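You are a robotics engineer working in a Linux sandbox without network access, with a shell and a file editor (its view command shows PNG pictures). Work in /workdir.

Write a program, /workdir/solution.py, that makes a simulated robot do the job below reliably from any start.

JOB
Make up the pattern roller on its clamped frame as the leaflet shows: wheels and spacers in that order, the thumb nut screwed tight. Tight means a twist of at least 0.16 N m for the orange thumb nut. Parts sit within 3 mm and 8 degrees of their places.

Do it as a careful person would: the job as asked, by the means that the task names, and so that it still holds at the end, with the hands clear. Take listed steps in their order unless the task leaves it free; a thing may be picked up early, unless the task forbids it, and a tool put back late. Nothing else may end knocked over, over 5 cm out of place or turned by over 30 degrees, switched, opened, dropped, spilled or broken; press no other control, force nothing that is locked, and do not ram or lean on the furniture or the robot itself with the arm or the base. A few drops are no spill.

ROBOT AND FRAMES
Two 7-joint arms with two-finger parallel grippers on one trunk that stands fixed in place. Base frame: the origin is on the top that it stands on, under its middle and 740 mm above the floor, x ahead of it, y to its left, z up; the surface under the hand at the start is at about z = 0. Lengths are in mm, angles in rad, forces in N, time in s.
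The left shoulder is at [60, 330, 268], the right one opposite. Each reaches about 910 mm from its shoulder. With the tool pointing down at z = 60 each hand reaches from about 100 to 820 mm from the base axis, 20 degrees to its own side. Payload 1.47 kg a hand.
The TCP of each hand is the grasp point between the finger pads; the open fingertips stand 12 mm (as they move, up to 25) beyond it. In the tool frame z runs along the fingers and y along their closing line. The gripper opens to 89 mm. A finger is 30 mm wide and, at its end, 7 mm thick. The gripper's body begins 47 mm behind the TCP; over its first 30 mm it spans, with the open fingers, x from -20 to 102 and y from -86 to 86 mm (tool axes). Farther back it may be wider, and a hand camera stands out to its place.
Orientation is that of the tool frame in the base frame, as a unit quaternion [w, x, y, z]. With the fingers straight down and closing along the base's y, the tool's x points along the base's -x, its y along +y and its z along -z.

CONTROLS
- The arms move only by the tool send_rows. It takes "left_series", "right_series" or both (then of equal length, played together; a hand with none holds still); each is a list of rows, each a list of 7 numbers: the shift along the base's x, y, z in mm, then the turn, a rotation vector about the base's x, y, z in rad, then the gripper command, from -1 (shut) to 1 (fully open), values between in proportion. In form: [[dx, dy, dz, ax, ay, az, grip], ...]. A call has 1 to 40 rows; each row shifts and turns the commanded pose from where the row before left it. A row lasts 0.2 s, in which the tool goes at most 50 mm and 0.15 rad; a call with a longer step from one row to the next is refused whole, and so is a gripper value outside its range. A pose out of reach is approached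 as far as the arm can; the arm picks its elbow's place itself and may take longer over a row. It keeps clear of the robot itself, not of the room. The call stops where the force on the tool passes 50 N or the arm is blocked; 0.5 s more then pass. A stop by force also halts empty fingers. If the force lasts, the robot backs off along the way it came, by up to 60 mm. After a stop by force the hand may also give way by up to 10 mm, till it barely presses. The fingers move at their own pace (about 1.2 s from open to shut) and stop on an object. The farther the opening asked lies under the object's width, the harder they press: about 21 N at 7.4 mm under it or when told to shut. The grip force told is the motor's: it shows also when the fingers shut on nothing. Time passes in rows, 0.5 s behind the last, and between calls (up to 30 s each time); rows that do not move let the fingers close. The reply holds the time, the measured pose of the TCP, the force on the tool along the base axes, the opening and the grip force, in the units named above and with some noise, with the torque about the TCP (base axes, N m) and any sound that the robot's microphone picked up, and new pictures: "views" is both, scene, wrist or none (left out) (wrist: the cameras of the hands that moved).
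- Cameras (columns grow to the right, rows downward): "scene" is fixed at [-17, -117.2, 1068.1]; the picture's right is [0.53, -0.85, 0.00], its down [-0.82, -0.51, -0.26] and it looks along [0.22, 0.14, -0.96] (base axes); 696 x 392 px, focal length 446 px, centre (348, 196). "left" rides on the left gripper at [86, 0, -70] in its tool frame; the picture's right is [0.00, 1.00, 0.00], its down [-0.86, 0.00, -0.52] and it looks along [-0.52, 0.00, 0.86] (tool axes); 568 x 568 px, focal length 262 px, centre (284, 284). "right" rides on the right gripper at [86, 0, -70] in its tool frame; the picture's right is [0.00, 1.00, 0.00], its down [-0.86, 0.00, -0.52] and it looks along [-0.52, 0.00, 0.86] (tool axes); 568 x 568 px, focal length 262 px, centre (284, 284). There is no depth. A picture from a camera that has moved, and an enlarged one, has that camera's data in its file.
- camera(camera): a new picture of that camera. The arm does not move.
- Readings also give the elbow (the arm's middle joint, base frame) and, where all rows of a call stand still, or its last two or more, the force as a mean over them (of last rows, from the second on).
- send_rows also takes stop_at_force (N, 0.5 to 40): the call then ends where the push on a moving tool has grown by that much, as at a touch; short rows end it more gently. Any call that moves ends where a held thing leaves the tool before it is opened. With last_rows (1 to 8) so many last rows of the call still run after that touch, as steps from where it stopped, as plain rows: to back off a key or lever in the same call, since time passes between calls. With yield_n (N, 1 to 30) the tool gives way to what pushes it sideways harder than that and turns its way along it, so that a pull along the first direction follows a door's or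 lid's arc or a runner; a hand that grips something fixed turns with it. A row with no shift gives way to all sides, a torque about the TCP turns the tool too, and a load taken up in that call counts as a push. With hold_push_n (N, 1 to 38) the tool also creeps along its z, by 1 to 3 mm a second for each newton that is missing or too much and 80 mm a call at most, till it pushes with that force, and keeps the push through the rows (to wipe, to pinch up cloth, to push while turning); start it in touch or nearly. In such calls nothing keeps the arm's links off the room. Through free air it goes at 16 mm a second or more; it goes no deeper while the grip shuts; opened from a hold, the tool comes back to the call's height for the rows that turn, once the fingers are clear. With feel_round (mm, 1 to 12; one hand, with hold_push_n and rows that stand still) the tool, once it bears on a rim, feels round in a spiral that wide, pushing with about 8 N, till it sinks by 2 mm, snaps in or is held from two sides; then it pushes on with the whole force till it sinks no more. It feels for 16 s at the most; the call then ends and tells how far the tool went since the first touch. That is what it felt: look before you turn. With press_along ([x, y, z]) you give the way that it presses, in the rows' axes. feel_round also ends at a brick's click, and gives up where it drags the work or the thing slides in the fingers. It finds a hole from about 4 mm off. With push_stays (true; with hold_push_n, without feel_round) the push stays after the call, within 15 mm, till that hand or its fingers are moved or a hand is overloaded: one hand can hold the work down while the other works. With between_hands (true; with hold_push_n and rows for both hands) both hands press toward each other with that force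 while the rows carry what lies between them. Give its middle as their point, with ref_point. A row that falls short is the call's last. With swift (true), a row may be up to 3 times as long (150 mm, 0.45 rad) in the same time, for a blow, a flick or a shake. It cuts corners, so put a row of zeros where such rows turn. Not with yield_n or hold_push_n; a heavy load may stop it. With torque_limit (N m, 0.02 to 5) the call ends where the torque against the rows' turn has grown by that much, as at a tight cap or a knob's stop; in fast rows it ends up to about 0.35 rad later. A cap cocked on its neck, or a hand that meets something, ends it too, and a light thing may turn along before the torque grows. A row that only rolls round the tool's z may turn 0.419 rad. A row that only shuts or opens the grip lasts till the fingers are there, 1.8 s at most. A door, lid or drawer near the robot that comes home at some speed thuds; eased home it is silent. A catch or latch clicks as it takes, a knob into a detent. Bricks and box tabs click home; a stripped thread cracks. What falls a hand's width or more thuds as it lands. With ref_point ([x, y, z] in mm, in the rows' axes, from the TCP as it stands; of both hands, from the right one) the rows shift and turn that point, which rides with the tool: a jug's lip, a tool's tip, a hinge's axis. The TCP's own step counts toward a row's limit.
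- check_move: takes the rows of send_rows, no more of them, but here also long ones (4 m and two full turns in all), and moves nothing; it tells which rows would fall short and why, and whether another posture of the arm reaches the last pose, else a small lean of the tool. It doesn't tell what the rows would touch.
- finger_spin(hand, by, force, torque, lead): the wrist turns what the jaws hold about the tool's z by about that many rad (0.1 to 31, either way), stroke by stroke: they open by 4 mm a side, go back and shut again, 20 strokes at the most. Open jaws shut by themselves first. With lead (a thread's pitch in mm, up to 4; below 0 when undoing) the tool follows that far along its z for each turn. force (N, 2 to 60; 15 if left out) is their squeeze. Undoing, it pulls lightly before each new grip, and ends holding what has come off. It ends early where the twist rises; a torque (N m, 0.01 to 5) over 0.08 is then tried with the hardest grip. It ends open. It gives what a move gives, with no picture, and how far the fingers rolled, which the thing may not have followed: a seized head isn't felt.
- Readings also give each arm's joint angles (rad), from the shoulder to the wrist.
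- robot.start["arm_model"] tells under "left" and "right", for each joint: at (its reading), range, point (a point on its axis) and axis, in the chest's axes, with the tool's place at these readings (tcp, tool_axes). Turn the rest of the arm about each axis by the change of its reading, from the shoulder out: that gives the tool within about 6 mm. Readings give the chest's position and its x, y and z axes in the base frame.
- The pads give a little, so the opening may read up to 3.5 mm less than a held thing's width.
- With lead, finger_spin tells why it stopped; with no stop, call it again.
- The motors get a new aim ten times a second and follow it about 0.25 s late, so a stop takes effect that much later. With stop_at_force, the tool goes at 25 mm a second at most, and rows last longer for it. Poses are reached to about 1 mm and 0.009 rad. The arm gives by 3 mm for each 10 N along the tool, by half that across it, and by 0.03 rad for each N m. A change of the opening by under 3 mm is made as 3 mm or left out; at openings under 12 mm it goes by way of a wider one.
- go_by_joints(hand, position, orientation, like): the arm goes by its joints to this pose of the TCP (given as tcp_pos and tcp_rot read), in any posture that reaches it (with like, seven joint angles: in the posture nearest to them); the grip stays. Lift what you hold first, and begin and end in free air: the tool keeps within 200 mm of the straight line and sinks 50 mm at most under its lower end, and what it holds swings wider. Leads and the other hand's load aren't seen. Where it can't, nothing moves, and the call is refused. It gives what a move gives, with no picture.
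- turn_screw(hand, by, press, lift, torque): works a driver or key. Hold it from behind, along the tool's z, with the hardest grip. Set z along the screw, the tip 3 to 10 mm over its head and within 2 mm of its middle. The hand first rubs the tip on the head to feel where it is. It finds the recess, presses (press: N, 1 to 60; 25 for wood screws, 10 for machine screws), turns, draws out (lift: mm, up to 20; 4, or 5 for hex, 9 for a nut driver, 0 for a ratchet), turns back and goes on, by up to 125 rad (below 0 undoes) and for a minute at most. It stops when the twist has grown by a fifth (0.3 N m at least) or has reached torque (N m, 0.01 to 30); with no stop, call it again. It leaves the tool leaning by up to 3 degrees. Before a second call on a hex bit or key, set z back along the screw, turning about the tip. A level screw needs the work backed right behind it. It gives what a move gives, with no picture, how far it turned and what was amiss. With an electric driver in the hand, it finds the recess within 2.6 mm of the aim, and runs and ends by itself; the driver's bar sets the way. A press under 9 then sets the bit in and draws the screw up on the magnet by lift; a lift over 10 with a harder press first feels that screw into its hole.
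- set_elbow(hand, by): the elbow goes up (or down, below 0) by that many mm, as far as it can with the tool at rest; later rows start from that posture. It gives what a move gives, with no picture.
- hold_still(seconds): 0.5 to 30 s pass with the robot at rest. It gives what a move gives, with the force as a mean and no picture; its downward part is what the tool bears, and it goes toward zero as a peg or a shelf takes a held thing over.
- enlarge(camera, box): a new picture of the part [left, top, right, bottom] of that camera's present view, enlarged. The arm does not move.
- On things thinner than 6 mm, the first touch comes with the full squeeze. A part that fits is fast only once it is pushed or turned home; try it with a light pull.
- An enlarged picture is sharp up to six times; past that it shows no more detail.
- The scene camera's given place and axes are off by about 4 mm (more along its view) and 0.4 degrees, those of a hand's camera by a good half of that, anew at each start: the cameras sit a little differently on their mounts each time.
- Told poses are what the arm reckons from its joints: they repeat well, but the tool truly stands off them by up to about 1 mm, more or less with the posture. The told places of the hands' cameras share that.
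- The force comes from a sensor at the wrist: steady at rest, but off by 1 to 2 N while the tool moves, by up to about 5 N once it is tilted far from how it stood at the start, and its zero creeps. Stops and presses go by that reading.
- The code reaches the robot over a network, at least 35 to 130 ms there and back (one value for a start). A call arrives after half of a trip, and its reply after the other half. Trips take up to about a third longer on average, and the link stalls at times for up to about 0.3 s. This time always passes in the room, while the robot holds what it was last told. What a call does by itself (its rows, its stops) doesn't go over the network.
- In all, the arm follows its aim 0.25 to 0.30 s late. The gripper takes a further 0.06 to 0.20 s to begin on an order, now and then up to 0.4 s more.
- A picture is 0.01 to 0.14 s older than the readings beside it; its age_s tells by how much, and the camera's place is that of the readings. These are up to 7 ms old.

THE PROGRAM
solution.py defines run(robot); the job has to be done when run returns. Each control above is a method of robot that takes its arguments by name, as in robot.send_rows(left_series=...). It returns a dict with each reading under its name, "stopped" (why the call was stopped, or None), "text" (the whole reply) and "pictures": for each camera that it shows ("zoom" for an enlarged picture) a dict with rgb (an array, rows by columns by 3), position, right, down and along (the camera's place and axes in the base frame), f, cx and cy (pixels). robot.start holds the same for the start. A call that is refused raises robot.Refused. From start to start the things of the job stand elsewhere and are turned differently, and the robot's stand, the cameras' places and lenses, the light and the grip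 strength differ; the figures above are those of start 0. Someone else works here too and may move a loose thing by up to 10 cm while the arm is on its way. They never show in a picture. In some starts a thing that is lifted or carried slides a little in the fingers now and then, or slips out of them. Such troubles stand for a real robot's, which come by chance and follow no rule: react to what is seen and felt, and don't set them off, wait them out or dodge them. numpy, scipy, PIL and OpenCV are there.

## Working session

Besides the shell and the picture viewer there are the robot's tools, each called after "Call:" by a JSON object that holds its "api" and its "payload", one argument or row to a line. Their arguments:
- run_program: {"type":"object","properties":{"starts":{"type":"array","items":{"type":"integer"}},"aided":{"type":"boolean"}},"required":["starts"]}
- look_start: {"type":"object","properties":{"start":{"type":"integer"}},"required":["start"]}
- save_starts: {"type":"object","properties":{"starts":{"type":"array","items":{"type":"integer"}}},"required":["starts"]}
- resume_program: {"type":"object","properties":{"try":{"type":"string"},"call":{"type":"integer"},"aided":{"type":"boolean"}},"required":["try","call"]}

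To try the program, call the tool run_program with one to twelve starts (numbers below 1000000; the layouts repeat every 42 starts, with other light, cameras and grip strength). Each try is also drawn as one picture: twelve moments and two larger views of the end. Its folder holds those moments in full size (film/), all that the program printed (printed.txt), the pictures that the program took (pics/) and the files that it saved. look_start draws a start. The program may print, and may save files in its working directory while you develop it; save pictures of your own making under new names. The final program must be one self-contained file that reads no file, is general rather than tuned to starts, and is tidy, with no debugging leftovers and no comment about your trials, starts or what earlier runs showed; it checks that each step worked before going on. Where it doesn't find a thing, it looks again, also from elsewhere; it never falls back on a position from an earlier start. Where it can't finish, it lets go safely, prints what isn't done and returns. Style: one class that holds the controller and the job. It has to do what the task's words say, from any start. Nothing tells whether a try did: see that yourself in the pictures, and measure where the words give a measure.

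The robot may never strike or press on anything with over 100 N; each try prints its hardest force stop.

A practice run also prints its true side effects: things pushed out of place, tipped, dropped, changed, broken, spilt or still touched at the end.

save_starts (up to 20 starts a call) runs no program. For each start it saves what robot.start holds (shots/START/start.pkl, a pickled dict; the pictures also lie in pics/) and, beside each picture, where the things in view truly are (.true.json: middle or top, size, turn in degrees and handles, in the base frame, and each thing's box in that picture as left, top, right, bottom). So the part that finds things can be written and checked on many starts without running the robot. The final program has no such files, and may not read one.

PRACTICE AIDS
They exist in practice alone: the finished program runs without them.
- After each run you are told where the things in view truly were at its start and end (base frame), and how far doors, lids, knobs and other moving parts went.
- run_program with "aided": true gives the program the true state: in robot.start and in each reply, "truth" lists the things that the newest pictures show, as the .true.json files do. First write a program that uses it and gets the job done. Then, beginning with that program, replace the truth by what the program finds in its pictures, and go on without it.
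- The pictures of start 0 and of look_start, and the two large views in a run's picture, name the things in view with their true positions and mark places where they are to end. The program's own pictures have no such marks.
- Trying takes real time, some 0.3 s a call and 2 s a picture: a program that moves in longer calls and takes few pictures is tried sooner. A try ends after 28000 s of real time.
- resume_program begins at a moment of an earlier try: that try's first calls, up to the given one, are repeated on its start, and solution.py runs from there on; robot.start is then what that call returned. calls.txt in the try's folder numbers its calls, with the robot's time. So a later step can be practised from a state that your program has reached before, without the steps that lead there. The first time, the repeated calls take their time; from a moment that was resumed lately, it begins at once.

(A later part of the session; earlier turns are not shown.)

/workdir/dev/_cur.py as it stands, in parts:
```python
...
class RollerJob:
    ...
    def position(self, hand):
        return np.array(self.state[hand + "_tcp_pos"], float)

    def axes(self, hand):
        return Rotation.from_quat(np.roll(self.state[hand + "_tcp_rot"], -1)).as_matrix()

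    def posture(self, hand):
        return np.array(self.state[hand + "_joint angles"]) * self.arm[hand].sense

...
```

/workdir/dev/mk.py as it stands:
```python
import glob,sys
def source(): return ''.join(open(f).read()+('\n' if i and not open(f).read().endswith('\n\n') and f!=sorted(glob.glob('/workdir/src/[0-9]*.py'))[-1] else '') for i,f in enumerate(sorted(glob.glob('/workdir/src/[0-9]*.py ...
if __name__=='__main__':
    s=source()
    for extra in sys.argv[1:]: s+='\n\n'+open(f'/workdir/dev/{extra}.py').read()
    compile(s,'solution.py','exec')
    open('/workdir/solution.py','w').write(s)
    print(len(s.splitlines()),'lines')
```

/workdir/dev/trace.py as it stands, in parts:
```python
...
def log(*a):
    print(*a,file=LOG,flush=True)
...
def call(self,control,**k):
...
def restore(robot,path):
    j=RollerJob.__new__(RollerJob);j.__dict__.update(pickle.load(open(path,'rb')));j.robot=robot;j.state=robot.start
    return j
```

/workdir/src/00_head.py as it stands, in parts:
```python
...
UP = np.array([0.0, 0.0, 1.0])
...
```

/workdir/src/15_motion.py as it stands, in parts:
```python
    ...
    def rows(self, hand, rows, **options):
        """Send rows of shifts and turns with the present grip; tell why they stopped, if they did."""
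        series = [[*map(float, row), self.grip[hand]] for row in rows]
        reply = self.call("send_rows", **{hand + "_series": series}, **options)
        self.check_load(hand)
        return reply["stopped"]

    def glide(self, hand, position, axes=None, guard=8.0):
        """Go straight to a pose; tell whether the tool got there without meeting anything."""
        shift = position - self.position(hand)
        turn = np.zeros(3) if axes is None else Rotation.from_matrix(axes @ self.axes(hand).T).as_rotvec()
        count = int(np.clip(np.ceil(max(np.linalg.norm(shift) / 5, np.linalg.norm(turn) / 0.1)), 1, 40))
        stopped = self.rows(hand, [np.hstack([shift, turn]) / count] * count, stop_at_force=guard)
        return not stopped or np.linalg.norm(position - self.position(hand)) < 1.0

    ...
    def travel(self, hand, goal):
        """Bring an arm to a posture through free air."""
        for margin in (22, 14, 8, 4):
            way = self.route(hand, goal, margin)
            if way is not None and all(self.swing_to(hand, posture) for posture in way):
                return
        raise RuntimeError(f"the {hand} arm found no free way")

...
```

```bash
cd /workdir; cat > dev/lg.sh <<'E'
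#!/bin/bash
# lg.sh run from to
awk -v a=$2 -v b=$3 '/^[0-9]/{n=$1} n>=a&&n<=b' /workdir/runs/$1*/log.txt | grep -vE "## route|roll_range" | sed "s/array//g; s/np.float64//g; s/  */ /g; s/'stop_at_force'/g/; s/send_rows/rows/; s/go_by_joints/go/; s/'stopped': .stopped in//" | cut -c1-${4:-210}
E
chmod +x dev/lg.sh; dev/lg.sh 017 57 125 | grep -v note_parts; dev/lg.sh 017 340 420
```

```text
57 enlarge {'camera': 'right', 'box': [238, 178, 328, 268]} {'6.31 times; it has an f, cx and cy of its own': ''}
## find_part ['green'] (([213.42, 231.61, 31.24]), ([0., 0., 1.]), 0.65, 'guess', ([213.92, 231.2 , 31. ]), [([215.0, 230.0, 41.0], 0)]) 0.3s
## height_on_axle ['right', 'green'] 31.243669854841706 0.4s
== checkpoint 57 add ('spacer',)
## plan_grasp [] right cost 1.0 False at [159.54 365.63 0. ] tilt -0.47 lean 0.00 head -0.68 open 38.0 q [ 0.69 0.86 0.78 1.43 -0.16 0.86 2. ] 4.1s
58 78.0 rows r {} [0. 0. 0. 0.] -> [213.9 231.4 227.3] F [0.2, 0.0, 0.0] Tz 0.01 w 37.4 0.0 
59 79.3 go r {} 0.03 -> [233.6 285.8 393.7] F [-0.4, 0.9, -0.9] Tz -0.05 w 37.4 0.1 
60 81.7 go r {} 0.01 -> [225.1 320.5 227.6] F [-0.2, 0.5, -0.9] Tz -0.01 w 37.4 0.1 
61 83.8 go r {} 0.01 -> [199.7 333.3 130.8] F [-0.2, 0.5, -1.4] Tz 0.0 w 37.4 0.0 
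62 camera {'camera': 'right'} {'taken': ''}
63 enlarge {'camera': 'right', 'box': [240, 183, 330, 273]} {'6.31 times; it has an f, cx and cy of its own': ''}
## find_part ['spacer'] (([160.02, 364.87, 0. ]), ([0., 0., 1.]), 0.79, 'guess', ([161.15, 363.67, 0. ]), [([157.0, 365.0, 6.0], 0), ([277.0, 607.0, 6.0], 0), ([342.0, 114.0, 6.0], 0)]) 0.3s
64 87.8 rows r {g: 5.0} [-23.24 18.35 -59.47 0. ] -> [178.4 350.2 78.2] F [0.4, 0.6, -1.2] Tz 0.03 w 37.4 0.0 {'right hand out of reach, approached as far as the arm can': "row 14 (row 14: the arm would meet th
65 88.6 rows r {g: 5.0} [-11.81 9.39 -31.7 0. ] -> [178.4 350.2 77.3] F [0.1, 0.7, -1.2] Tz 0.03 w 37.4 0.1 {'right hand out of reach, approached as far as the arm can': "row 1 (row 1: the arm would meet the ro
66 89.4 rows r {g: 5.0} [-17.74 14.15 -45.7 0. ] -> [178.4 350.2 77.4] F [0.2, 0.7, -1.1] Tz 0.04 w 37.4 0.2 {'right hand out of reach, approached as far as the arm can': "row 1 (row 1: the arm would meet the r
67 90.8 rows r {} [0. 0. 0. 0.] -> [178.4 350.2 77.4] F [0.2, 0.7, -1.0] Tz 0.04 w 0.0 22.7 
68 92.2 rows r {} [0. 0. 0. 0.] -> [178.4 350.2 77.3] F [0.1, 0.7, -1.1] Tz 0.03 w 37.8 0.0 
69 95.3 rows r {g: 15.0} [ 21.75 -17.58 53.62 0. ] -> [200. 331.5 130.9] F [-0.3, 0.4, -1.3] Tz -0.01 w 37.8 0.1 
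## pick [] False 0.7s
## plan_grasp [] right cost 1.5 False at [160.02 364.87 0. ] tilt 0.45 lean -0.01 head 2.48 open 38.0 q [ 0.8 0.95 0.73 1.37 -0.2 0.82 -1.12] 5.4s
70 101.5 rows r {} [0. 0. 0. 0.] -> [200.3 331.6 130.7] F [-0.2, 0.4, -1.2] Tz -0.01 w 37.8 0.1 
71 103.5 go r {} 0.02 -> [202.5 348.9 182.1] F [-0.3, 0.6, -1.4] Tz -0.02 w 37.8 0.1 
72 105.5 go r {} 0.01 -> [201.8 362. 236. ] F [-0.1, 0.4, -1.3] Tz -0.02 w 37.8 0.0 
73 107.4 go r {} 0.01 -> [177.7 350.7 86.8] F [-0.1, 0.2, -1.7] Tz -0.01 w 37.8 0.0 
74 camera {'camera': 'right'} {'taken': ''}
75 enlarge {'camera': 'right', 'box': [237, 244, 327, 334]} {'6.31 times; it has an f, cx and cy of its own': ''}
## find_part ['spacer'] (([156.23, 365.17, 0. ]), ([0., 0., 1.]), 0.78, 'guess', ([156.57, 364.75, 0. ]), [([157.0, 365.0, 6.0], 0), ([277.0, 607.0, 6.0], 0), ([342.0, 114.0, 6.0], 0)]) 0.3s
76 108.9 rows r {g: 5.0} [-12.2 7.59 -32.86 0. ] -> [178.4 352. 85.5] F [0.0, -0.1, -1.3] Tz -0.02 w 37.8 0.1 {'right hand out of reach, approached as far as the arm can': "row 2 (row 2: the arm would meet the 
77 109.7 rows r {g: 5.0} [-16.72 9.18 -45.46 0. ] -> [178.2 351.9 85.5] F [0.0, 0.0, -1.4] Tz -0.02 w 37.8 0.1 {'right hand out of reach, approached as far as the arm can': "row 1 (row 1: the arm would meet the
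78 110.5 rows r {g: 5.0} [-18.82 11.02 -53.8 0. ] -> [178.3 351.9 85.5] F [0.1, 0.0, -1.3] Tz 0.0 w 37.8 0.1 {'right hand out of reach, approached as far as the arm can': "row 1 (row 1: the arm would meet the r
79 111.9 rows r {} [0. 0. 0. 0.] -> [178.3 351.9 85.5] F [0.1, 0.1, -1.2] Tz -0.01 w 0.0 23.0 
80 113.3 rows r {} [0. 0. 0. 0.] -> [178.3 351.9 85.5] F [0.1, -0.1, -1.4] Tz -0.02 w 37.8 0.0 
81 114.1 rows r {g: 15.0} [-3.62 -0.57 1.81 0. ] -> [178.3 351.9 85.5] F [0.0, 0.0, -1.4] Tz -0.01 w 37.8 0.1 {'right hand out of reach, approached as far as the arm can': "row 1 (row 1: the arm would meet the 
## pick [] False 0.5s
## plan_grasp [] right cost 1.4 False at [156.23 365.17 0. ] tilt -0.41 lean 0.00 head -0.13 open 38.0 q [ 1. 1.23 0.76 0.74 -0.31 1.35 1.53] 5.0s
82 119.9 rows r {} [0. 0. 0. 0.] -> [178.3 351.9 85.5] F [0.0, 0.1, -1.2] Tz -0.01 w 37.8 0.1 
83 122.6 go r {} 0.01 -> [196. 404. 152.] F [0.1, 0.4, -1.1] Tz 0.02 w 37.8 0.0 
84 124.5 go r {} 0.01 -> [180.9 362. 87.1] F [0.5, -0.5, -0.8] Tz -0.01 w 37.8 0.0 
85 camera {'camera': 'right'} {'taken': ''}
86 enlarge {'camera': 'right', 'box': [238, 209, 328, 299]} {'6.31 times; it has an f, cx and cy of its own': ''}
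## find_part ['spacer'] (([159.71, 366.14, -0. ]), ([0., 0., 1.]), 0.76, 'guess', ([161.07, 365.78, -0. ]), [([157.0, 365.0, 6.0], 0), ([277.0, 607.0, 6.0], 0), ([342.0, 114.0, 6.0], 0)]) 0.3s
87 127.2 rows r {g: 5.0} [-10.76 2.74 -33.65 0.01] -> [171. 364. 52.7] F [0.8, -0.2, -0.8] Tz 0.0 w 37.8 0.0 
88 128.0 rows r {g: 5.0} [ -6.76 1.53 -13.02 -0.01] -> [170.5 364. 52.7] F [0.7, -0.4, -0.6] Tz -0.01 w 37.8 0.1 {'right hand out of reach, approached as far as the arm can': "row 1 (row 1: the arm would meet t
89 128.8 rows r {g: 5.0} [ -9.79 2.01 -21.28 -0.01] -> [170.6 364. 52.8] F [0.7, -0.2, -0.7] Tz 0.0 w 37.8 0.0 {'right hand out of reach, approached as far as the arm can': "row 1 (row 1: the arm would meet the
90 130.2 rows r {} [0. 0. 0. 0.] -> [170.6 364. 52.7] F [0.6, -0.2, -0.8] Tz 0.0 w 0.0 22.6 
91 132.0 rows r {} [0. 0. 0. 0.] -> [170.6 364. 52.7] F [0.7, -0.3, -0.7] Tz -0.01 w 37.8 0.1 
92 134.2 rows r {g: 15.0} [13.69 -1.16 33.8 -0.01] -> [183.7 363.4 86.3] F [0.9, -0.1, -0.7] Tz 0.0 w 37.8 0.0 
## pick [] False 0.5s
## plan_grasp [] left cost 1.8 False at [159.71 366.14 -0. ] tilt 0.70 lean 0.00 head -2.63 open 38.0 q [-0.79 -0.52 1.3 2.72 0.36 1.35 2.69] 6.0s
93 142.7 go r {} 0.01 -> [557.1 -44.7 409.5] F [0.1, -0.5, -0.2] Tz 0.01 w 37.8 0.1 
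94 144.3 go r {} 0.06 -> [ 306. -434.6 629.9] F [-0.6, 0.8, 0.2] Tz 0.01 w 37.8 0.1 
95 145.9 rows l {} [0. 0. 0. 0.] -> [307.1 435.1 629.7] F [0.0, -0.2, 0.0] Tz 0.0 w 37.4 0.1 
96 147.5 go l {} 0.01 -> [326.6 500.1 530.3] F [0.3, -0.1, -0.1] Tz 0.0 w 37.4 0.1 
97 149.0 go l {} 0.0 -> [324.9 531.8 384.8] F [0.4, -0.3, 0.3] Tz -0.01 w 37.4 0.0 
98 150.6 go l {} 0.02 -> [291.3 497.4 218.8] F [0.1, -0.1, -0.1] Tz -0.01 w 37.4 0.1 
99 152.1 go l {} 0.01 -> [201.8 390.1 80.6] F [0.3, 0.1, 0.1] Tz 0.0 w 37.4 0.0 
100 camera {'camera': 'left'} {'taken': ''}
101 enlarge {'camera': 'left', 'box': [237, 235, 327, 325]} {'6.31 times; it has an f, cx and cy of its own': ''}
## find_part ['spacer'] (([158.32, 362.63, 0. ]), ([0., 0., 1.]), 0.72, 'guess', ([158.13, 363.41, 0. ]), [([157.0, 365.0, 6.0], 0), ([277.0, 607.0, 6.0], 0), ([342.0, 114.0, 6.0], 0)]) 0.4s
102 155.1 rows l {g: 5.0} [-22.49 -15.61 -29.36 -0. ] -> [179.5 374.6 51.9] F [0.0, -0.1, -0.1] Tz 0.02 w 37.4 0.0 
103 156.4 rows l {g: 5.0} [ -9.33 -5.27 -13.13 0.01] -> [170.7 369.8 38.3] F [0.3, 0.0, -0.1] Tz 0.01 w 37.4 0.0 
104 157.4 rows l {g: 5.0} [-6.01 -3.57 -7. -0. ] -> [164.7 366.1 31.1] F [0.0, -0.4, 0.2] Tz 0.0 w 37.4 0.1 
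105 158.8 rows l {} [0. 0. 0. 0.] -> [164.8 366.2 31.1] F [0.1, -0.4, 0.2] Tz -0.01 w 24.2 28.3 
106 162.2 rows l {g: 15.0} [36.44 20.69 50.04 -0. ] -> [201.6 387.5 81.7] F [0.3, -0.2, 0.0] Tz -0.01 w 24.2 28.3 
## pick [] True 0.5s
107 enlarge {'camera': 'left', 'box': [228, 295, 340, 407]} {'5.07 times; it has an f, cx and cy of its own': ''}
## find_part ['spacer'] (([195.41, 382.15, 48.09]), ([-0.02, -0.01, 1. ]), 0.66, 'guess', ([195.33, 383.89, 50.59]), [([195.0, 384.0, 56.0], 0), ([277.0, 607.0, 6.0], 0), ([342.0, 114.0, 6.0], 0)]) 0.4s
## inspect_load ['left'] (True, namespace(kind='spacer', foot=([-15.49, 0. , 30.89]), tilt=(0.7228922333318497))) 0.4s
## plan_grasp [] right cost 0.4 True at [380. -20. 0.] tilt 0.00 lean 0.00 head 0.79 open 50.0 q [ 0.77 0.13 -0. 2.31 0. 0.7 -0.02] 0.1s
## plan_relay ['left'] left cost 0.3 at [380. -20. 0.] tilt 0.72 lean 0.00 head 2.88 open 38.0 q [-0.13 0.92 -0.81 1.4 0.2 1.66 2.45] 0.2s
108 165.3 go l {} 0.03 -> [347.3 408.4 218.7] F [0.0, -0.1, 0.0] Tz 0.03 w 24.2 27.7 
109 167.1 go l {} 0.02 -> [429. 210.5 148.2] F [0.0, -0.1, 0.2] Tz 0.03 w 24.2 27.6 
110 168.6 go l {} 0.0 -> [387.5 -22.2 98.2] F [0.4, 0.0, 0.1] Tz 0.04 w 24.2 28.1 
111 172.2 rows l {g: 4.0} [ 1.03 -0.08 -52.79 -0. ] -> [390. -22. 45.3] F [0.2, 0.0, 0.1] Tz 0.04 w 24.2 28.1 
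112 173.8 rows l {g: 3.0} [ -1.47 -0.28 -14.89 0. ] -> [388.5 -22.8 31.1] F [0.1, 0.0, 0.8] Tz 0.04 w 24.2 28.2 { row 3 (left hand): the force on the tool changed by as much as was asked; the commanded pose now
113 175.0 rows l {} [0. 0. 0. 0.] -> [388.5 -22.8 31.1] F [0.1, 0.0, 0.1] Tz 0.05 w 37.4 0.0 
114 178.4 rows l {g: 15.0} [ 0.03 0.52 67.31 0. ] -> [387.8 -22.8 98.7] F [0.3, -0.3, 0.1] Tz 0.02 w 37.4 0.1 
## plan_grasp [] right cost 0.4 True at [342. 114.01 0. ] tilt 0.00 lean 0.00 head 1.05 open 50.0 q [ 1. 0.36 -0. 1.99 0. 0.79 -0.04] 0.1s
115 181.0 go l {} 0.02 -> [464.5 258.9 391.7] F [0.3, -0.2, 0.2] Tz 0.0 w 37.4 0.2 
116 183.7 go l {} 0.01 -> [306.9 433.7 630.2] F [0.3, -0.3, 0.1] Tz 0.01 w 37.4 0.0 
117 185.7 rows r {} [0. 0. 0. 0.] -> [ 307.3 -433.9 630.8] F [-0.2, 0.1, 0.3] Tz 0.02 w 49.9 0.2 
118 187.7 go r {} 0.18 -> [ 466.8 -346. 534.8] F [0.1, 0.1, 0.5] Tz 0.01 w 49.9 0.1 
119 189.9 go r {} 0.02 -> [ 539.3 -175.5 399.1] F [0.1, 0.1, 0.2] Tz 0.01 w 49.9 0.0 
120 191.2 go r {} 0.03 -> [489. 2.5 244.4] F [0.0, 0.3, 0.2] Tz 0.01 w 49.9 0.1 
121 192.4 go r {} 0.01 -> [341.3 113.8 92.5] F [0.3, -0.1, -0.1] Tz 0.02 w 49.9 0.0 
122 camera {'camera': 'right'} {'taken': ''}
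123 enlarge {'camera': 'right', 'box': [238, 222, 328, 312]} {'6.31 times; it has an f, cx and cy of its own': ''}
## find_part ['spacer'] (([341.77, 116.28, 0. ]), ([0., 0., 1.]), 0.72, 'guess', ([342.01, 116.07, 0. ]), [([381.0, -21.0, 6.0], 0), ([277.0, 607.0, 6.0], 0), ([342.0, 114.0, 6.0], 0)]) 0.4s
124 195.2 rows r {g: 5.0} [ 0.47 2.48 -38.98 -0. ] -> [342.4 116.2 54.3] F [0.1, -0.1, 0.1] Tz 0.01 w 49.9 0.2 
125 196.6 rows r {g: 5.0} [ -0.63 0.08 -17.03 -0. ] -> [342.5 115.7 37. ] F [0.4, 0.2, 0.3] Tz 0.01 w 49.9 0.0 
340 528.7 go r {} 0.05 -> [245.6 55.6 189.7] F [0.0, 0.0, -0.1] Tz 0.01 w 30.0 28.3 
341 530.3 go r {} 0.05 -> [213.6 231.2 226.7] F [-0.2, 0.0, -0.1] Tz 0.01 w 30.0 28.2 
342 enlarge {'camera': 'right', 'box': [215, 269, 352, 405]} {'4.15 times; it has an f, cx and cy of its own': ''}
## find_part ['nut'] (([213.06, 231.01, 198.56]), ([-0.01, 0.01, 1. ]), 0.7, 'guess', ([213.58, 231.29, 197. ]), [([214.0, 230.0, 205.0], 0)]) 0.3s
## inspect_load ['right'] (True, namespace(kind='nut', foot=([ 0.15, 0. , 28.92]), tilt=(0.007812656919921867))) 0.3s
343 531.8 rows r {g: 8.0} [ 0.51 -0.32 -13.78 -0. ] -> [214.7 230.6 213.5] F [-0.3, 0.2, 0.0] Tz 0.02 w 30.0 27.8 
344 533.0 rows r {g: 8.0} [ -0.59 0.28 -11.58 0. ] -> [214.7 230.5 201.4] F [0.0, 0.4, -0.3] Tz 0.01 w 30.0 28.0 
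345 534.0 rows r {g: 8.0} [-0.59 0.38 -6.48 0. ] -> [213.7 231. 194.7] F [-0.3, -0.1, 0.0] Tz 0.02 w 30.0 27.7 
346 535.4 rows r {g: 4.0} [ 0.41 -0.12 -13.78 0. ] -> [214.4 231.3 186.1] F [-0.1, 0.1, 0.6] Tz 0.02 w 30.0 27.8 { row 3 (right hand): the force on the tool changed by as much as was asked; the commanded pose n
347 541.2 rows r {'hold_push_n': 7, 'feel_round': 5, 'press_along': [0, 0, -1]} [0. 0. 0. 0.] -> [214.4 231.2 186. ] F [-0.1, 1.2, 0.1] Tz 0.01 w 30.0 28.1 { row 5 (right hand): it sank and bears again, or is h
## slip_on ['right'] True 0.4s
348 544.3 rows r {'torque_limit': 0.12, 'ref_point': [-0.11898214452438083, 0.6235993938005322, -28.912754402292904]} [ 0. 0. -0.31 -1.57] -> [215.8 230.8 185.9] F [3.2, -1.2, 0.7] Tz 0.04 w 30.0 27.6 
349 545.5 rows r {} [0. 0. 0. 0.] -> [214. 231.3 185.6] F [0.0, 0.3, 0.2] Tz 0.01 w 46.4 0.0 
350 547.8 rows r {g: 15.0} [ 0. 0. 41.4 0. ] -> [213.6 231.5 227.3] F [-0.5, 0.0, -0.1] Tz 0.01 w 46.4 0.1 
351 549.7 go r {} 0.02 -> [320.8 116. 176.9] F [0.4, -0.6, 1.3] Tz 0.02 w 46.4 0.0 
352 552.8 go r {} 0.06 -> [214.2 231.6 227.2] F [-0.4, 0.0, 0.1] Tz 0.01 w 46.4 0.1 
353 553.8 go r {} 0.07 -> [214.3 231.2 276.5] F [-0.2, -0.2, -0.2] Tz 0.02 w 46.4 0.1 
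354 554.8 go r {} 0.08 -> [214.6 231.5 226.5] F [0.1, -0.3, 0.0] Tz 0.03 w 46.4 0.0 
355 enlarge {'camera': 'right', 'box': [234, 239, 331, 337]} {'5.80 times; it has an f, cx and cy of its own': ''}
## find_part ['nut'] (([213.45, 231.72, 157.21]), ([0., 0., 1.]), 0.66, 'guess', ([213.92, 231.2 , 155. ]), [([215.0, 230.0, 164.0], 0)]) 0.3s
## height_on_axle ['right', 'nut'] 157.211863684378 0.4s
== checkpoint 355 tighten ('right',)
356 556.1 go r {} 0.09 -> [213.9 231.3 276.8] F [0.0, 0.3, -0.3] Tz 0.01 w 46.4 0.1 
357 557.1 go r {} 0.04 -> [214.6 230.9 226.7] F [-0.4, 0.2, -0.1] Tz 0.01 w 46.4 0.1 
358 557.9 go r {} 0.04 -> [214.3 230.8 226.8] F [0.0, 0.3, -0.1] Tz 0.01 w 46.4 0.1 
359 enlarge {'camera': 'right', 'box': [236, 238, 332, 334]} {'5.92 times; it has an f, cx and cy of its own': ''}
## find_part ['nut'] (([213.59, 231.79, 157.34]), ([0., 0., 1.]), 0.67, 'guess', ([213.92, 231.2 , 152.2 ]), [([215.0, 230.0, 164.0], 0)]) 0.3s
## height_on_axle ['right', 'nut'] 157.34193212577844 0.4s
360 559.0 rows r {} [0. 0. 0. 0.] -> [214.3 230.8 226.7] F [-0.1, 0.3, 0.0] Tz 0.02 w 46.4 0.1 
361 560.0 go r {} 0.05 -> [214. 231. 277.2] F [-0.2, 0.1, 0.1] Tz 0.01 w 46.4 0.1 
362 560.9 go r {} 0.06 -> [213.9 231.3 227.6] F [-0.1, 0.2, -0.2] Tz 0.01 w 46.4 0.0 
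363 563.3 rows r {g: 5.0} [ 0.02 -0.1 -43.26 0. ] -> [214.7 230.9 183. ] F [-0.2, 0.0, -0.1] Tz 0.02 w 46.4 0.0 
364 564.1 rows r {} [0. 0. 0. 0.] -> [214.7 231. 183.3] F [-0.1, 0.0, -0.2] Tz 0.02 w 46.4 0.2 
365 564.9 rows r {g: 10.0} [-0.78 0.2 0. 0. ] -> [213.4 231.2 183.4] F [-0.3, 0.0, -0.1] Tz 0.02 w 46.4 0.1 
366 566.3 rows r {} [0. 0. 0. 0.] -> [214.2 231.9 183.6] F [1.2, 2.1, -0.3] Tz 0.02 w 30.0 28.0 
367 570.3 rows r {'torque_limit': 0.12} [ 0. 0. -0.47 -2.36] -> [216.7 229.7 183.1] F [4.3, -2.1, 0.2] Tz 0.05 w 30.0 28.1 
368 571.9 rows r {} [0. 0. 0. 0.] -> [216.7 229.7 183.1] F [0.0, 0.2, 0.2] Tz 0.02 w 46.4 0.0 
369 577.3 rows r {g: 10.0} [-2.78 1.5 0. 2.36] -> [210.9 233.8 183.5] F [0.0, 0.5, -0.3] Tz 0.01 w 46.4 0.2 
370 578.7 rows r {} [0. 0. 0. 0.] -> [212.3 234.2 183.8] F [1.3, 2.1, 0.0] Tz 0.02 w 30.4 27.9 
371 583.5 rows r {'torque_limit': 0.12} [ 0. 0. -0.47 -2.36] -> [219.6 229.1 183.4] F [8.4, -7.6, 2.0] Tz 0.06 w 30.0 27.4 
372 585.1 rows r {} [0. 0. 0. 0.] -> [219.7 229. 183.4] F [0.0, 0.3, -0.1] Tz 0.01 w 46.4 0.1 
373 588.9 rows r {g: 10.0} [-5.78 2.2 0. 2.36] -> [208.1 234.8 183.5] F [1.7, -1.1, -0.2] Tz 0.01 w 46.8 0.7 {'right hand out of reach, approached as far as the arm can': 'row 16 (row 16: the arm would meet the
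374 590.3 rows r {} [0. 0. 0. 0.] -> [215.8 232.2 184.9] F [7.9, -6.3, 3.2] Tz 0.04 w 30.8 28.0 
375 594.3 rows r {'torque_limit': 0.12} [ 0. 0. -0.47 -2.36] -> [215.4 228.9 184.4] F [6.6, -16.0, 5.8] Tz 0.04 w 30.8 28.0 
376 595.9 rows r {} [0. 0. 0. 0.] -> [215.4 228.8 184.4] F [0.2, 0.2, -0.3] Tz 0.0 w 46.4 0.0 
377 597.3 rows r {g: 10.0} [-1.48 2.4 0. -3.01] -> [208.4 235.4 183.9] F [-0.5, -0.2, -0.2] Tz 0.0 w 46.4 0.0 {'right hand out of reach, approached as far as the arm can': 'row 4 (row 4: the arm would meet the 
378 598.7 rows r {} [0. 0. 0. 0.] -> [214.3 235.5 184.9] F [6.6, 1.6, -0.1] Tz 0.02 w 30.0 28.1 
379 601.5 rows r {'torque_limit': 0.12} [ 0. 0. -0.47 -2.36] -> [217.8 234. 185. ] F [13.2, 2.7, -0.2] Tz 0.08 w 30.0 28.1 {'right hand out of reach, approached as far as the arm can': "row 7 (row 7: the arm wo
380 603.1 rows r {} [0. 0. 0. 0.] -> [218. 234. 185.] F [-0.2, -0.1, 0.0] Tz 0.01 w 46.4 0.0 
381 604.0 rows r {g: 10.0} [-4.08 -2.8 0. -1.94] -> [215.2 234.9 185.1] F [-0.3, 0.0, -0.6] Tz 0.01 w 46.4 0.1 {'right hand out of reach, approached as far as the arm can': "row 1 (row 1: the arm would meet the
382 605.4 rows r {} [0. 0. 0. 0.] -> [217.2 232.9 185.3] F [1.8, -3.5, 0.4] Tz 0.0 w 30.0 27.6 
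383 606.2 rows r {'torque_limit': 0.12} [ 0. 0. -0.47 -2.36] -> [217.2 232.9 185.3] F [1.7, -3.5, 0.3] Tz 0.0 w 30.0 28.2 {'right hand out of reach, approached as far as the arm can': "row 1 (row 1: the arm wou
384 607.8 rows r {} [0. 0. 0. 0.] -> [217.2 232.9 185.3] F [-0.1, -0.1, -0.6] Tz 0.01 w 46.4 0.0 
385 608.6 rows r {g: 10.0} [-3.28 -1.7 0. -1.92] -> [217.2 232.9 185.3] F [-0.2, -0.1, -0.5] Tz 0.01 w 46.4 0.0 {'right hand out of reach, approached as far as the arm can': "row 1 (row 1: the arm would meet th
386 610.0 rows r {} [0. 0. 0. 0.] -> [217.2 232.9 185.3] F [-0.2, -0.2, -0.6] Tz 0.01 w 30.0 27.7 
387 610.8 rows r {'torque_limit': 0.12} [ 0. 0. -0.47 -2.36] -> [217.2 232.9 185.3] F [-0.3, -0.1, -0.4] Tz 0.02 w 30.0 27.7 {'right hand out of reach, approached as far as the arm can': "row 1 (row 1: the arm 
388 612.0 rows r {} [0. 0. 0. 0.] -> [217.3 232.9 185.3] F [-0.1, 0.0, -0.3] Tz 0.01 w 46.4 0.1 
389 612.8 rows r {g: 10.0} [-3.38 -1.7 0. -1.92] -> [217.3 232.9 185.3] F [-0.1, 0.1, -0.3] Tz 0.02 w 46.4 0.0 {'right hand out of reach, approached as far as the arm can': "row 1 (row 1: the arm would meet the
390 614.1 rows r {} [0. 0. 0. 0.] -> [217.3 232.8 185.3] F [0.0, 0.1, -0.2] Tz 0.01 w 30.0 27.6 
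391 614.9 rows r {'torque_limit': 0.12} [ 0. 0. -0.47 -2.36] -> [217.3 232.9 185.3] F [0.0, -0.2, -0.2] Tz 0.01 w 30.0 28.0 {'right hand out of reach, approached as far as the arm can': "row 1 (row 1: the arm w
392 616.1 rows r {} [0. 0. 0. 0.] -> [217.3 232.8 185.3] F [-0.2, 0.1, -0.4] Tz 0.02 w 46.4 0.0 
393 616.9 rows r {g: 10.0} [-3.38 -1.6 0. -1.92] -> [217.3 232.9 185.3] F [-0.1, 0.1, -0.2] Tz 0.01 w 46.4 0.1 {'right hand out of reach, approached as far as the arm can': "row 1 (row 1: the arm would meet the
394 618.3 rows r {} [0. 0. 0. 0.] -> [217.3 232.9 185.3] F [-0.3, 0.2, -0.2] Tz 0.01 w 30.0 28.0 
395 619.1 rows r {'torque_limit': 0.12} [ 0. 0. -0.47 -2.36] -> [217.3 232.9 185.3] F [-0.3, 0.1, -0.2] Tz 0.01 w 30.0 28.3 {'right hand out of reach, approached as far as the arm can': "row 1 (row 1: the arm w
396 620.3 rows r {} [0. 0. 0. 0.] -> [217.3 232.8 185.3] F [-0.3, 0.1, -0.4] Tz 0.02 w 46.4 0.1 
397 621.1 rows r {g: 10.0} [-3.38 -1.6 0. -1.92] -> [217.3 232.8 185.3] F [-0.1, 0.1, -0.2] Tz 0.01 w 46.4 0.1 {'right hand out of reach, approached as far as the arm can': "row 1 (row 1: the arm would meet the
398 622.5 rows r {} [0. 0. 0. 0.] -> [217.3 232.8 185.3] F [-0.2, 0.0, -0.1] Tz 0.01 w 30.0 28.1 
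399 623.3 rows r {'torque_limit': 0.12} [ 0. 0. -0.47 -2.36] -> [217.3 232.8 185.3] F [-0.3, 0.0, -0.3] Tz 0.01 w 30.0 27.7 {'right hand out of reach, approached as far as the arm can': "row 1 (row 1: the arm w
400 624.5 rows r {} [0. 0. 0. 0.] -> [217.3 232.8 185.3] F [-0.2, 0.0, -0.4] Tz 0.02 w 46.4 0.1 
401 625.3 rows r {g: 10.0} [-3.38 -1.6 0. -1.92] -> [217.3 232.9 185.3] F [-0.2, 0.1, -0.4] Tz 0.01 w 46.4 0.1 {'right hand out of reach, approached as far as the arm can': "row 1 (row 1: the arm would meet the
402 626.7 rows r {} [0. 0. 0. 0.] -> [217.3 232.8 185.3] F [-0.1, 0.0, -0.2] Tz 0.01 w 30.0 28.3 
403 627.5 rows r {'torque_limit': 0.12} [ 0. 0. -0.47 -2.36] -> [217.3 232.8 185.3] F [-0.1, -0.1, -0.2] Tz 0.01 w 30.0 27.7 {'right hand out of reach, approached as far as the arm can': "row 1 (row 1: the arm 
404 628.6 rows r {} [0. 0. 0. 0.] -> [217.3 232.8 185.3] F [-0.2, 0.0, -0.3] Tz 0.02 w 46.4 0.0 
405 629.4 rows r {g: 10.0} [-3.38 -1.6 0. -1.92] -> [217.3 232.8 185.3] F [-0.2, 0.1, -0.4] Tz 0.01 w 46.4 0.0 {'right hand out of reach, approached as far as the arm can': "row 1 (row 1: the arm would meet the
406 630.8 rows r {} [0. 0. 0. 0.] -> [217.3 232.8 185.3] F [-0.3, -0.1, -0.1] Tz 0.01 w 30.0 28.1 
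407 631.6 rows r {'torque_limit': 0.12} [ 0. 0. -0.47 -2.36] -> [217.3 232.8 185.3] F [-0.2, 0.0, -0.2] Tz 0.01 w 30.0 27.4 {'right hand out of reach, approached as far as the arm can': "row 1 (row 1: the arm w
408 632.8 rows r {} [0. 0. 0. 0.] -> [217.3 232.8 185.3] F [-0.2, 0.1, -0.4] Tz 0.01 w 46.4 0.1 
409 633.6 rows r {g: 10.0} [-3.38 -1.6 0. -1.92] -> [217.3 232.8 185.3] F [-0.2, 0.2, -0.4] Tz 0.01 w 46.4 0.0 {'right hand out of reach, approached as far as the arm can': "row 1 (row 1: the arm would meet the
410 635.0 rows r {} [0. 0. 0. 0.] -> [217.3 232.8 185.3] F [-0.3, 0.1, -0.4] Tz 0.01 w 30.0 28.0 
411 635.8 rows r {'torque_limit': 0.12} [ 0. 0. -0.47 -2.36] -> [217.3 232.8 185.3] F [-0.3, 0.0, -0.2] Tz 0.01 w 30.0 28.1 {'right hand out of reach, approached as far as the arm can': "row 1 (row 1: the arm w
412 637.0 rows r {} [0. 0. 0. 0.] -> [217.3 232.8 185.3] F [-0.2, 0.1, -0.5] Tz 0.01 w 46.4 0.0 
413 637.8 rows r {g: 10.0} [-3.38 -1.6 0. -1.92] -> [217.3 232.8 185.3] F [-0.2, 0.0, -0.3] Tz 0.01 w 46.4 0.1 {'right hand out of reach, approached as far as the arm can': "row 1 (row 1: the arm would meet the
414 639.2 rows r {} [0. 0. 0. 0.] -> [217.3 232.8 185.3] F [-0.3, -0.1, -0.4] Tz 0.01 w 30.0 28.0 
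415 640.0 rows r {'torque_limit': 0.12} [ 0. 0. -0.47 -2.36] -> [217.3 232.8 185.3] F [-0.2, 0.0, -0.2] Tz 0.01 w 30.0 28.5 {'right hand out of reach, approached as far as the arm can': "row 1 (row 1: the arm w
416 641.1 rows r {} [0. 0. 0. 0.] -> [217.3 232.8 185.3] F [-0.3, 0.0, -0.4] Tz 0.01 w 46.4 0.1 
417 642.0 rows r {g: 10.0} [-3.38 -1.6 0. -1.92] -> [217.3 232.8 185.3] F [-0.2, 0.1, -0.2] Tz 0.01 w 46.4 0.2 {'right hand out of reach, approached as far as the arm can': "row 1 (row 1: the arm would meet the
418 643.3 rows r {} [0. 0. 0. 0.] -> [217.3 232.9 185.3] F [-0.2, 0.2, -0.2] Tz 0.01 w 30.0 28.0 
419 644.1 rows r {'torque_limit': 0.12} [ 0. 0. -0.47 -2.36] -> [217.3 232.9 185.3] F [-0.2, 0.2, -0.2] Tz 0.01 w 30.0 28.2 {'right hand out of reach, approached as far as the arm can': "row 1 (row 1: the arm w
420 645.3 rows r {} [0. 0. 0. 0.] -> [217.3 232.8 185.3] F [-0.1, 0.0, -0.5] Tz 0.01 w 46.4 0.1 
```

```bash
cd /workdir; grep -E "^(64|76|88|373|379) " runs/017_start33/log.txt | cut -c100-700; grep -c "out of reach" runs/017_start33/log.txt; sed -n '64p;367p' runs/017_start33/calls.txt | cut -c1-400; dev/lg.sh 017 460 572 | cut -c1-170 | awk 'NR<40 || NR>90'
cat > dev/probe3.py <<'E'
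def run(robot):
    j=restore(robot,'/workdir/runs/017_start33/state_355.pkl');h='right';j.grip[h]=0.03
    print(j.arm[h].limits.T)
    def q(t): print(t,j.position(h),j.posture(h),j.state[h+'_force'])
    q('start');j.glide(h,j.position(h)+25*UP)
    for k in range(2):
        for sgn,step in ((1,.4),(-1,.4),(1,.14),(-1,.14)):
            n=int(2.4/step);row=np.hstack([np.zeros(3),j.axes(h)[:,2]*sgn*step])
            j.rows(h,[row]*n);q(f'roll {sgn} {step}')
    j.travel(h,j.stations[h].postures[0]);j.glide(h,j.stations[h].foot+184*UP,j.stations[h].axes);q('down')
    for by in (1.5,1.5,6,31):
        r=j.call('finger_spin',hand=h,by=by,lead=1.25,torque=0.22);q(f"spin {by} {r['fingers rolled']} {r['strokes']} {r['stopped']}")
E
python3 dev/mk.py trace probe3
```

```text
[0.4, 0.6, -1.2] Tz 0.03 w 37.4 0.0 {'right hand out of reach, approached as far as the arm can': "row 14 (row 14: the arm would meet the robot's body; short by 5.0 mm and 0.0 rad)"}
 [0.0, -0.1, -1.3] Tz -0.02 w 37.8 0.1 {'right hand out of reach, approached as far as the arm can': "row 2 (row 2: the arm would meet the robot's body; short by 4.0 mm and 0.0 rad)"}
 [0.7, -0.4, -0.6] Tz -0.01 w 37.8 0.1 {'right hand out of reach, approached as far as the arm can': "row 1 (row 1: the arm would meet the robot's body; short by 4.0 mm and 0.0 rad)"}
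1.7, -1.1, -0.2] Tz 0.01 w 46.8 0.7 {'right hand out of reach, approached as far as the arm can': 'row 16 (row 16: the arm would meet the other arm; short by 0.0 mm and 0.105 rad)'}
3.2, 2.7, -0.2] Tz 0.08 w 30.0 28.1 {'right hand out of reach, approached as far as the arm can': "row 7 (row 7: the arm would meet the robot's body; short by 0.0 mm and 0.14 rad)"}
67
64 87.8 s send_rows
367 571.9 s send_rows
460 686.9 rows r {} [0. 0. 0. 0.] -> [217.3 232.8 185.3] F [-0.3, 0.0, -0.5] Tz 0.01 w 46.4 0.0 
461 687.6 rows r {g: 10.0} [-3.38 -1.6 0. -1.92] -> [217.3 232.8 185.3] F [-0.3, 0.2, -0.4] Tz 0.01 w 46.4 0.1 {'right hand out of reach, approached as far as the arm can
462 689.0 rows r {} [0. 0. 0. 0.] -> [217.3 232.9 185.3] F [-0.4, 0.2, -0.4] Tz 0.0 w 30.0 27.7 
463 689.8 rows r {'torque_limit': 0.12} [ 0. 0. -0.47 -2.36] -> [217.3 232.8 185.3] F [-0.4, 0.2, -0.4] Tz 0.01 w 30.0 28.2 {'right hand out of reach, approached as far a
## run_nut_down ['right'] 0.0 0.2s
464 691.0 rows r {} [0. 0. 0. 0.] -> [217.3 232.8 185.2] F [-0.2, 0.1, -0.5] Tz 0.01 w 46.4 0.0 
465 693.4 rows r {g: 15.0} [ 0. 0. 41.8 0. ] -> [217.5 233.8 226.2] F [0.0, 0.1, -0.3] Tz 0.01 w 46.4 0.2 
466 696.2 go r {} 0.05 -> [294.7 209.5 261.6] F [-0.6, 0.2, -0.3] Tz 0.0 w 46.4 0.1 
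467 698.9 go r {} 0.04 -> [349.9 193.7 428.1] F [-1.2, 0.6, -1.0] Tz -0.09 w 46.4 0.0 
468 700.2 go r {} 0.03 -> [213.9 231.1 226. ] F [-0.2, 0.0, 0.0] Tz 0.0 w 46.4 0.1 
469 701.0 go r {} 0.03 -> [214.1 231.1 226.7] F [-0.4, -0.2, 0.1] Tz 0.0 w 46.4 0.1 
470 enlarge {'camera': 'right', 'box': [236, 237, 332, 333]} {'5.92 times; it has an f, cx and cy of its own': ''}
## find_part ['nut'] (([213.7 , 231.64, 155.4 ]), ([0., 0., 1.]), 0.65, 'guess', ([213.92, 231.2 , 152.2 ]), [([215.0, 230.0, 163.0], 0)]) 0.3s
## height_on_axle ['right', 'nut'] 155.39704948062513 0.4s
471 702.1 rows r {} [0. 0. 0. 0.] -> [214.2 231.1 226.8] F [-0.3, -0.1, 0.2] Tz 0.0 w 46.4 0.1 
472 702.9 go r {} 0.03 -> [214.2 231.1 226.8] F [-0.5, -0.1, 0.2] Tz 0.0 w 46.4 0.0 
473 705.3 rows r {g: 5.0} [ -0.28 0.1 -44.4 0. ] -> [214.1 230.9 182.4] F [-0.3, -0.3, -0.1] Tz 0.01 w 46.4 0.1 
474 706.1 rows r {} [0. 0. 0. 0.] -> [214.2 230.9 182.8] F [-0.1, -0.4, -0.3] Tz 0.01 w 46.4 0.1 
475 706.9 rows r {g: 10.0} [-0.28 0.3 0. -0. ] -> [214.2 230.9 182.8] F [-0.2, -0.3, -0.2] Tz 0.01 w 46.4 0.0 
476 708.1 rows r {} [0. 0. 0. 0.] -> [214.5 231.2 182.8] F [2.1, -0.5, 0.0] Tz 0.02 w 30.4 27.6 
477 711.1 rows r {'torque_limit': 0.12} [ 0. 0. -0.31 -1.57] -> [216. 230.9 182.5] F [3.1, -1.7, -0.3] Tz 0.03 w 30.4 28.1 
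478 712.3 rows r {} [0. 0. 0. 0.] -> [213.9 231.1 182.3] F [0.0, -0.2, -0.3] Tz 0.01 w 46.4 0.2 
479 716.1 rows r {g: 10.0} [0.02 0.1 0. 1.57] -> [214.1 231.5 182.5] F [0.0, 0.2, 0.2] Tz 0.0 w 46.4 0.1 
480 717.5 rows r {} [0. 0. 0. 0.] -> [214.2 231.4 182.4] F [-0.4, -0.2, 0.7] Tz 0.01 w 30.4 27.7 
481 720.9 rows r {'torque_limit': 0.12} [ 0. 0. -0.31 -1.57] -> [216.4 230.8 182.3] F [3.3, -0.1, 0.0] Tz 0.03 w 30.4 28.0 
482 722.1 rows r {} [0. 0. 0. 0.] -> [214.3 231.1 183.2] F [0.0, 0.1, 0.0] Tz 0.0 w 46.4 0.0 
483 725.9 rows r {g: 10.0} [-0.38 0.1 0. 1.57] -> [214.1 230.9 182.8] F [0.1, 0.2, 0.2] Tz 0.0 w 46.4 0.1 
484 727.3 rows r {} [0. 0. 0. 0.] -> [214.6 231. 182.9] F [0.9, 1.1, 0.3] Tz 0.01 w 30.4 28.2 
485 730.3 rows r {'torque_limit': 0.12} [ 0. 0. -0.31 -1.57] -> [216.1 230.6 182.3] F [3.7, -1.3, -0.4] Tz 0.04 w 30.4 27.7 
486 731.9 rows r {} [0. 0. 0. 0.] -> [216.2 230.6 182.2] F [0.0, 0.4, -0.4] Tz 0.01 w 46.4 0.0 
487 735.7 rows r {g: 10.0} [-2.28 0.6 0. 1.57] -> [213. 231. 182.5] F [-0.1, -0.2, -0.1] Tz 0.01 w 46.4 0.0 
488 737.1 rows r {} [0. 0. 0. 0.] -> [213.7 232.2 183. ] F [2.4, 2.7, -0.3] Tz 0.0 w 30.4 28.0 
489 740.5 rows r {'torque_limit': 0.12} [ 0. 0. -0.31 -1.57] -> [217.1 231.4 182.9] F [5.0, 1.3, 0.0] Tz 0.03 w 30.4 27.3 
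490 742.1 rows r {} [0. 0. 0. 0.] -> [217.1 231.5 182.9] F [-0.1, 0.2, 0.0] Tz 0.01 w 46.4 0.1 
491 745.9 rows r {g: 10.0} [-3.18 -0.3 0. 1.57] -> [209.5 231.7 183. ] F [-0.2, 0.1, -0.3] Tz 0.01 w 46.4 0.0 
492 747.2 rows r {} [0. 0. 0. 0.] -> [213.1 233.4 183.8] F [5.8, 7.1, -0.2] Tz 0.04 w 30.4 27.6 
493 750.2 rows r {'torque_limit': 0.12} [ 0. 0. -0.31 -1.57] -> [217.8 231.8 183.6] F [10.2, 4.7, -0.1] Tz 0.03 w 30.0 28.3 
494 751.9 rows r {} [0. 0. 0. 0.] -> [217.8 231.8 183.5] F [-0.3, 0.1, 0.0] Tz 0.0 w 46.4 0.0 
495 754.0 rows r {g: 10.0} [-3.88 -0.6 0. 1.58] -> [208.2 231.2 182.6] F [-0.2, 0.1, 0.1] Tz 0.01 w 46.4 0.0 {'right hand out of reach, approached as far as the arm can':
547 880.7 rows r {} [ 0. 0. 0. -0.02] -> [213.3 230.7 183.1] F [-2.5, 1.6, 0.0] Tz 0.12 w 30.4 27.6 
548 881.9 rows r {} [ 0. 0. 0. -0.02] -> [213.3 230.7 183.1] F [-2.3, 1.7, 0.2] Tz 0.16 w 30.4 27.7 
549 883.0 rows r {} [ 0. 0. 0. -0.02] -> [213.3 230.7 183.1] F [-0.5, 1.8, -0.2] Tz 0.15 w 30.4 28.5 
550 884.2 rows r {} [ 0. 0. 0. -0.02] -> [213.4 230.7 183.1] F [-2.5, 1.3, -0.4] Tz 0.16 w 30.4 27.7 
551 885.4 rows r {} [ 0. 0. 0. -0.02] -> [213.4 230.8 183.1] F [-1.4, 1.1, -0.1] Tz 0.15 w 30.4 27.8 
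552 886.6 rows r {} [ 0. 0. 0. -0.02] -> [213.5 230.7 183.1] F [-0.5, 0.4, -0.1] Tz 0.16 w 30.4 27.5 
553 887.8 rows r {} [ 0. 0. 0. -0.02] -> [213.5 230.8 183.1] F [0.2, 0.8, -0.4] Tz 0.2 w 30.4 28.2 
554 889.0 rows r {} [ 0. 0. 0. -0.02] -> [213.5 230.8 183.1] F [0.1, 0.8, 0.1] Tz 0.2 w 30.4 27.8 
555 890.2 rows r {} [ 0. 0. 0. -0.02] -> [213.5 230.8 183.1] F [0.5, 0.5, -0.3] Tz 0.19 w 30.4 28.2 
556 891.4 rows r {} [ 0. 0. 0. -0.02] -> [213.5 230.8 183.1] F [0.3, -0.2, 0.0] Tz 0.19 w 30.4 27.5 
557 892.6 rows r {} [ 0. 0. 0. -0.02] -> [213.5 230.8 183.1] F [0.5, -0.3, -0.2] Tz 0.21 w 30.4 27.6 
558 893.8 rows r {} [ 0. 0. 0. -0.02] -> [213.5 230.9 183.2] F [0.1, -0.5, 0.0] Tz 0.22 w 30.4 27.9 
559 895.0 rows r {} [ 0. 0. 0. -0.02] -> [213.5 230.9 183.2] F [0.2, -0.5, -0.3] Tz 0.24 w 30.4 27.9 
560 896.2 rows r {} [ 0. 0. 0. -0.02] -> [213.4 230.9 183.2] F [1.1, 3.4, -0.2] Tz 0.28 w 30.4 28.1 
## run_nut_down ['right'] 0.27 0.2s
561 897.4 rows r {} [0. 0. 0. 0.] -> [213.4 230.9 183.2] F [-0.1, -0.1, -0.1] Tz 0.01 w 46.4 0.0 
562 899.8 rows r {g: 15.0} [ 0. 0. 43.8 0. ] -> [213.8 230.1 227.7] F [-0.2, 0.4, -0.5] Tz 0.02 w 46.4 0.0 
563 902.6 go r {} 0.09 -> [209.1 126.3 282.5] F [0.8, -0.5, 0.2] Tz -0.01 w 46.4 0.1 
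564 904.2 go r {} 0.06 -> [214.4 231.7 226.5] F [0.1, 0.1, 0.1] Tz 0.02 w 46.4 0.1 
565 905.2 go r {} 0.07 -> [214.2 231.7 276.9] F [-0.2, 0.4, 0.2] Tz 0.01 w 46.4 0.1 
566 906.2 go r {} 0.08 -> [214. 231. 227.] F [0.1, 0.4, -0.5] Tz 0.02 w 46.4 0.0 
567 enlarge {'camera': 'right', 'box': [236, 239, 333, 335]} {'5.86 times; it has an f, cx and cy of its own': ''}
## find_part ['nut'] (([213.61, 231.64, 150.22]), ([0., 0., 1.]), 0.68, 'guess', ([213.92, 231.2 , 152.2 ]), [([215.0, 230.0, 157.0], 0)]) 0.3s
## height_on_axle ['right', 'nut'] 150.22076467853447 0.4s
568 908.0 go r {} 0.0 -> [411.6 90.1 351.4] F [-0.2, 0.6, 0.1] Tz 0.01 w 46.4 0.0 
569 910.0 go r {} 0.17 -> [ 493.4 -119.3 465.6] F [0.1, 0.2, 0.0] Tz 0.02 w 46.4 0.2 
570 911.4 go r {} 0.27 -> [ 446.6 -321.2 560.6] F [0.3, 0.5, 0.1] Tz 0.02 w 46.4 0.1 
571 913.4 go r {} 0.0 -> [ 384.2 -395.9 598.7] F [0.0, 0.3, 0.3] Tz 0.01 w 46.4 0.1 
572 914.6 go r {} 0.03 -> [ 307.4 -434.1 630. ] F [-0.5, 0.6, 0.0] Tz 0.02 w 46.4 0.0 
1468 lines
```

Call:
{"api": "resume_program", "payload": {
  "try": "017_start33",
  "call": 363,
  "aided": true
}}

```text
start 33: the program ran to its end; ended at 690 s after 15 calls; force stops 0; side effects: none; picture: runs/018_start33/film.png
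truly, at the start (base frame, mm): green leaf wheel middle [320.0, 309.0, 10.0], turned 22.0 degrees; black spacer middle [157.0, 365.0, 6.0], turned 174.0 degrees; red star wheel middle [236.0, -4.0, 10.0], turned 145.0 degrees; black spacer middle [277.0, 607.0, 6.0], turned 95.0 degrees; blue stripe wheel middle [328.0, 212.0, 10.0], turned -69.0 degrees; black spacer middle [342.0, 114.0, 6.0], turned -89.0 degrees; yellow dot wheel middle [122.0, 194.0, 10.0], turned -155.0 degrees; orange thumb nut middle [209.0, -132.0, 8.0], turned 154.0 degrees; leaflet middle [570.0, 177.0, 133.0], turned -72.0 degrees
truly, at the end (base frame, mm): green leaf wheel middle [215.0, 230.0, 41.0], turned 39.0 degrees; black spacer middle [215.0, 230.0, 89.0], turned 157.0 degrees; red star wheel middle [215.0, 230.0, 73.0], turned -127.0 degrees; black spacer middle [215.0, 230.0, 121.0], turned -3.0 degrees; blue stripe wheel middle [215.0, 230.0, 105.0], turned -53.0 degrees; black spacer middle [215.0, 230.0, 57.0], turned -34.0 degrees; yellow dot wheel middle [215.0, 230.0, 137.0], turned 11.0 degrees; orange thumb nut middle [215.0, 230.0, 159.0], turned 105.0 degrees; leaflet middle [570.0, 177.0, 133.0], turned -72.0 degrees
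[[-3.05 -2.02 -3.05 -0.05 -3.05 -1.66 -3.05]
 [ 3.05  2.06  3.05  3.16  3.05  3.11  3.05]]
start [214.  230.8 184.2] [ 1.24  0.41  0.08  1.63 -0.04  1.1  -0.77] [0.0, 0.0, 0.5]
roll 1 0.4 [214.3 231.  208.7] [ 1.31  0.39 -0.01  1.58  0.01  1.17 -0.42] [0.0, -0.1, -0.1]
roll -1 0.4 [214.2 230.9 208.6] [ 1.24  0.39  0.08  1.58 -0.03  1.17 -0.93] [0.2, 0.1, -0.3]
roll 1 0.14 [214.3 230.9 208.3] [ 1.29  0.39  0.02  1.58 -0.01  1.17 -0.41] [-0.4, 0.4, 0.2]
roll -1 0.14 [213.8 231.1 208.4] [ 1.22  0.39  0.11  1.59 -0.05  1.16 -0.92] [-0.2, 0.1, -0.1]
roll 1 0.4 [214.2 231.  208.8] [ 1.3   0.39 -0.    1.58 -0.    1.17 -0.41] [-0.1, 0.0, 0.1]
roll -1 0.4 [214.  231.  208.4] [ 1.23  0.39  0.09  1.59 -0.04  1.16 -0.93] [0.2, -0.1, -0.4]
roll 1 0.14 [214.5 231.3 208.8] [ 1.28  0.39  0.03  1.58 -0.01  1.17 -0.41] [0.0, 0.0, -0.6]
roll -1 0.14 [214.1 231.2 208.7] [ 1.25  0.39  0.07  1.58 -0.03  1.17 -0.94] [0.1, 0.0, -0.1]
down [213.9 231.9 183.6] [ 1.26  0.41  0.06  1.62 -0.03  1.1  -0.78] [-0.2, -0.1, 0.0]
spin 1.5 1.501 2 None [216.7 231.3 183.3] [ 1.26  0.41  0.04  1.62 -0.02  1.1   0.71] [0.2, -0.2, 0.0]
spin 1.5 1.501 2 None [216.4 228.8 183.2] [ 1.33  0.41 -0.04  1.64  0.02  1.1   2.19] [-0.3, -0.3, -0.1]
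spin 6 6.004 3 None [215.5 230.  182.2] [ 1.21  0.41  0.11  1.63 -0.05  1.1   1.96] [-0.1, 0.5, 0.0]
spin 31 16.581 6 None [215.2 230.3 179.7] [ 1.24  0.41  0.07  1.64 -0.02  1.08  2.83] [-0.7, 0.2, -0.5]
```

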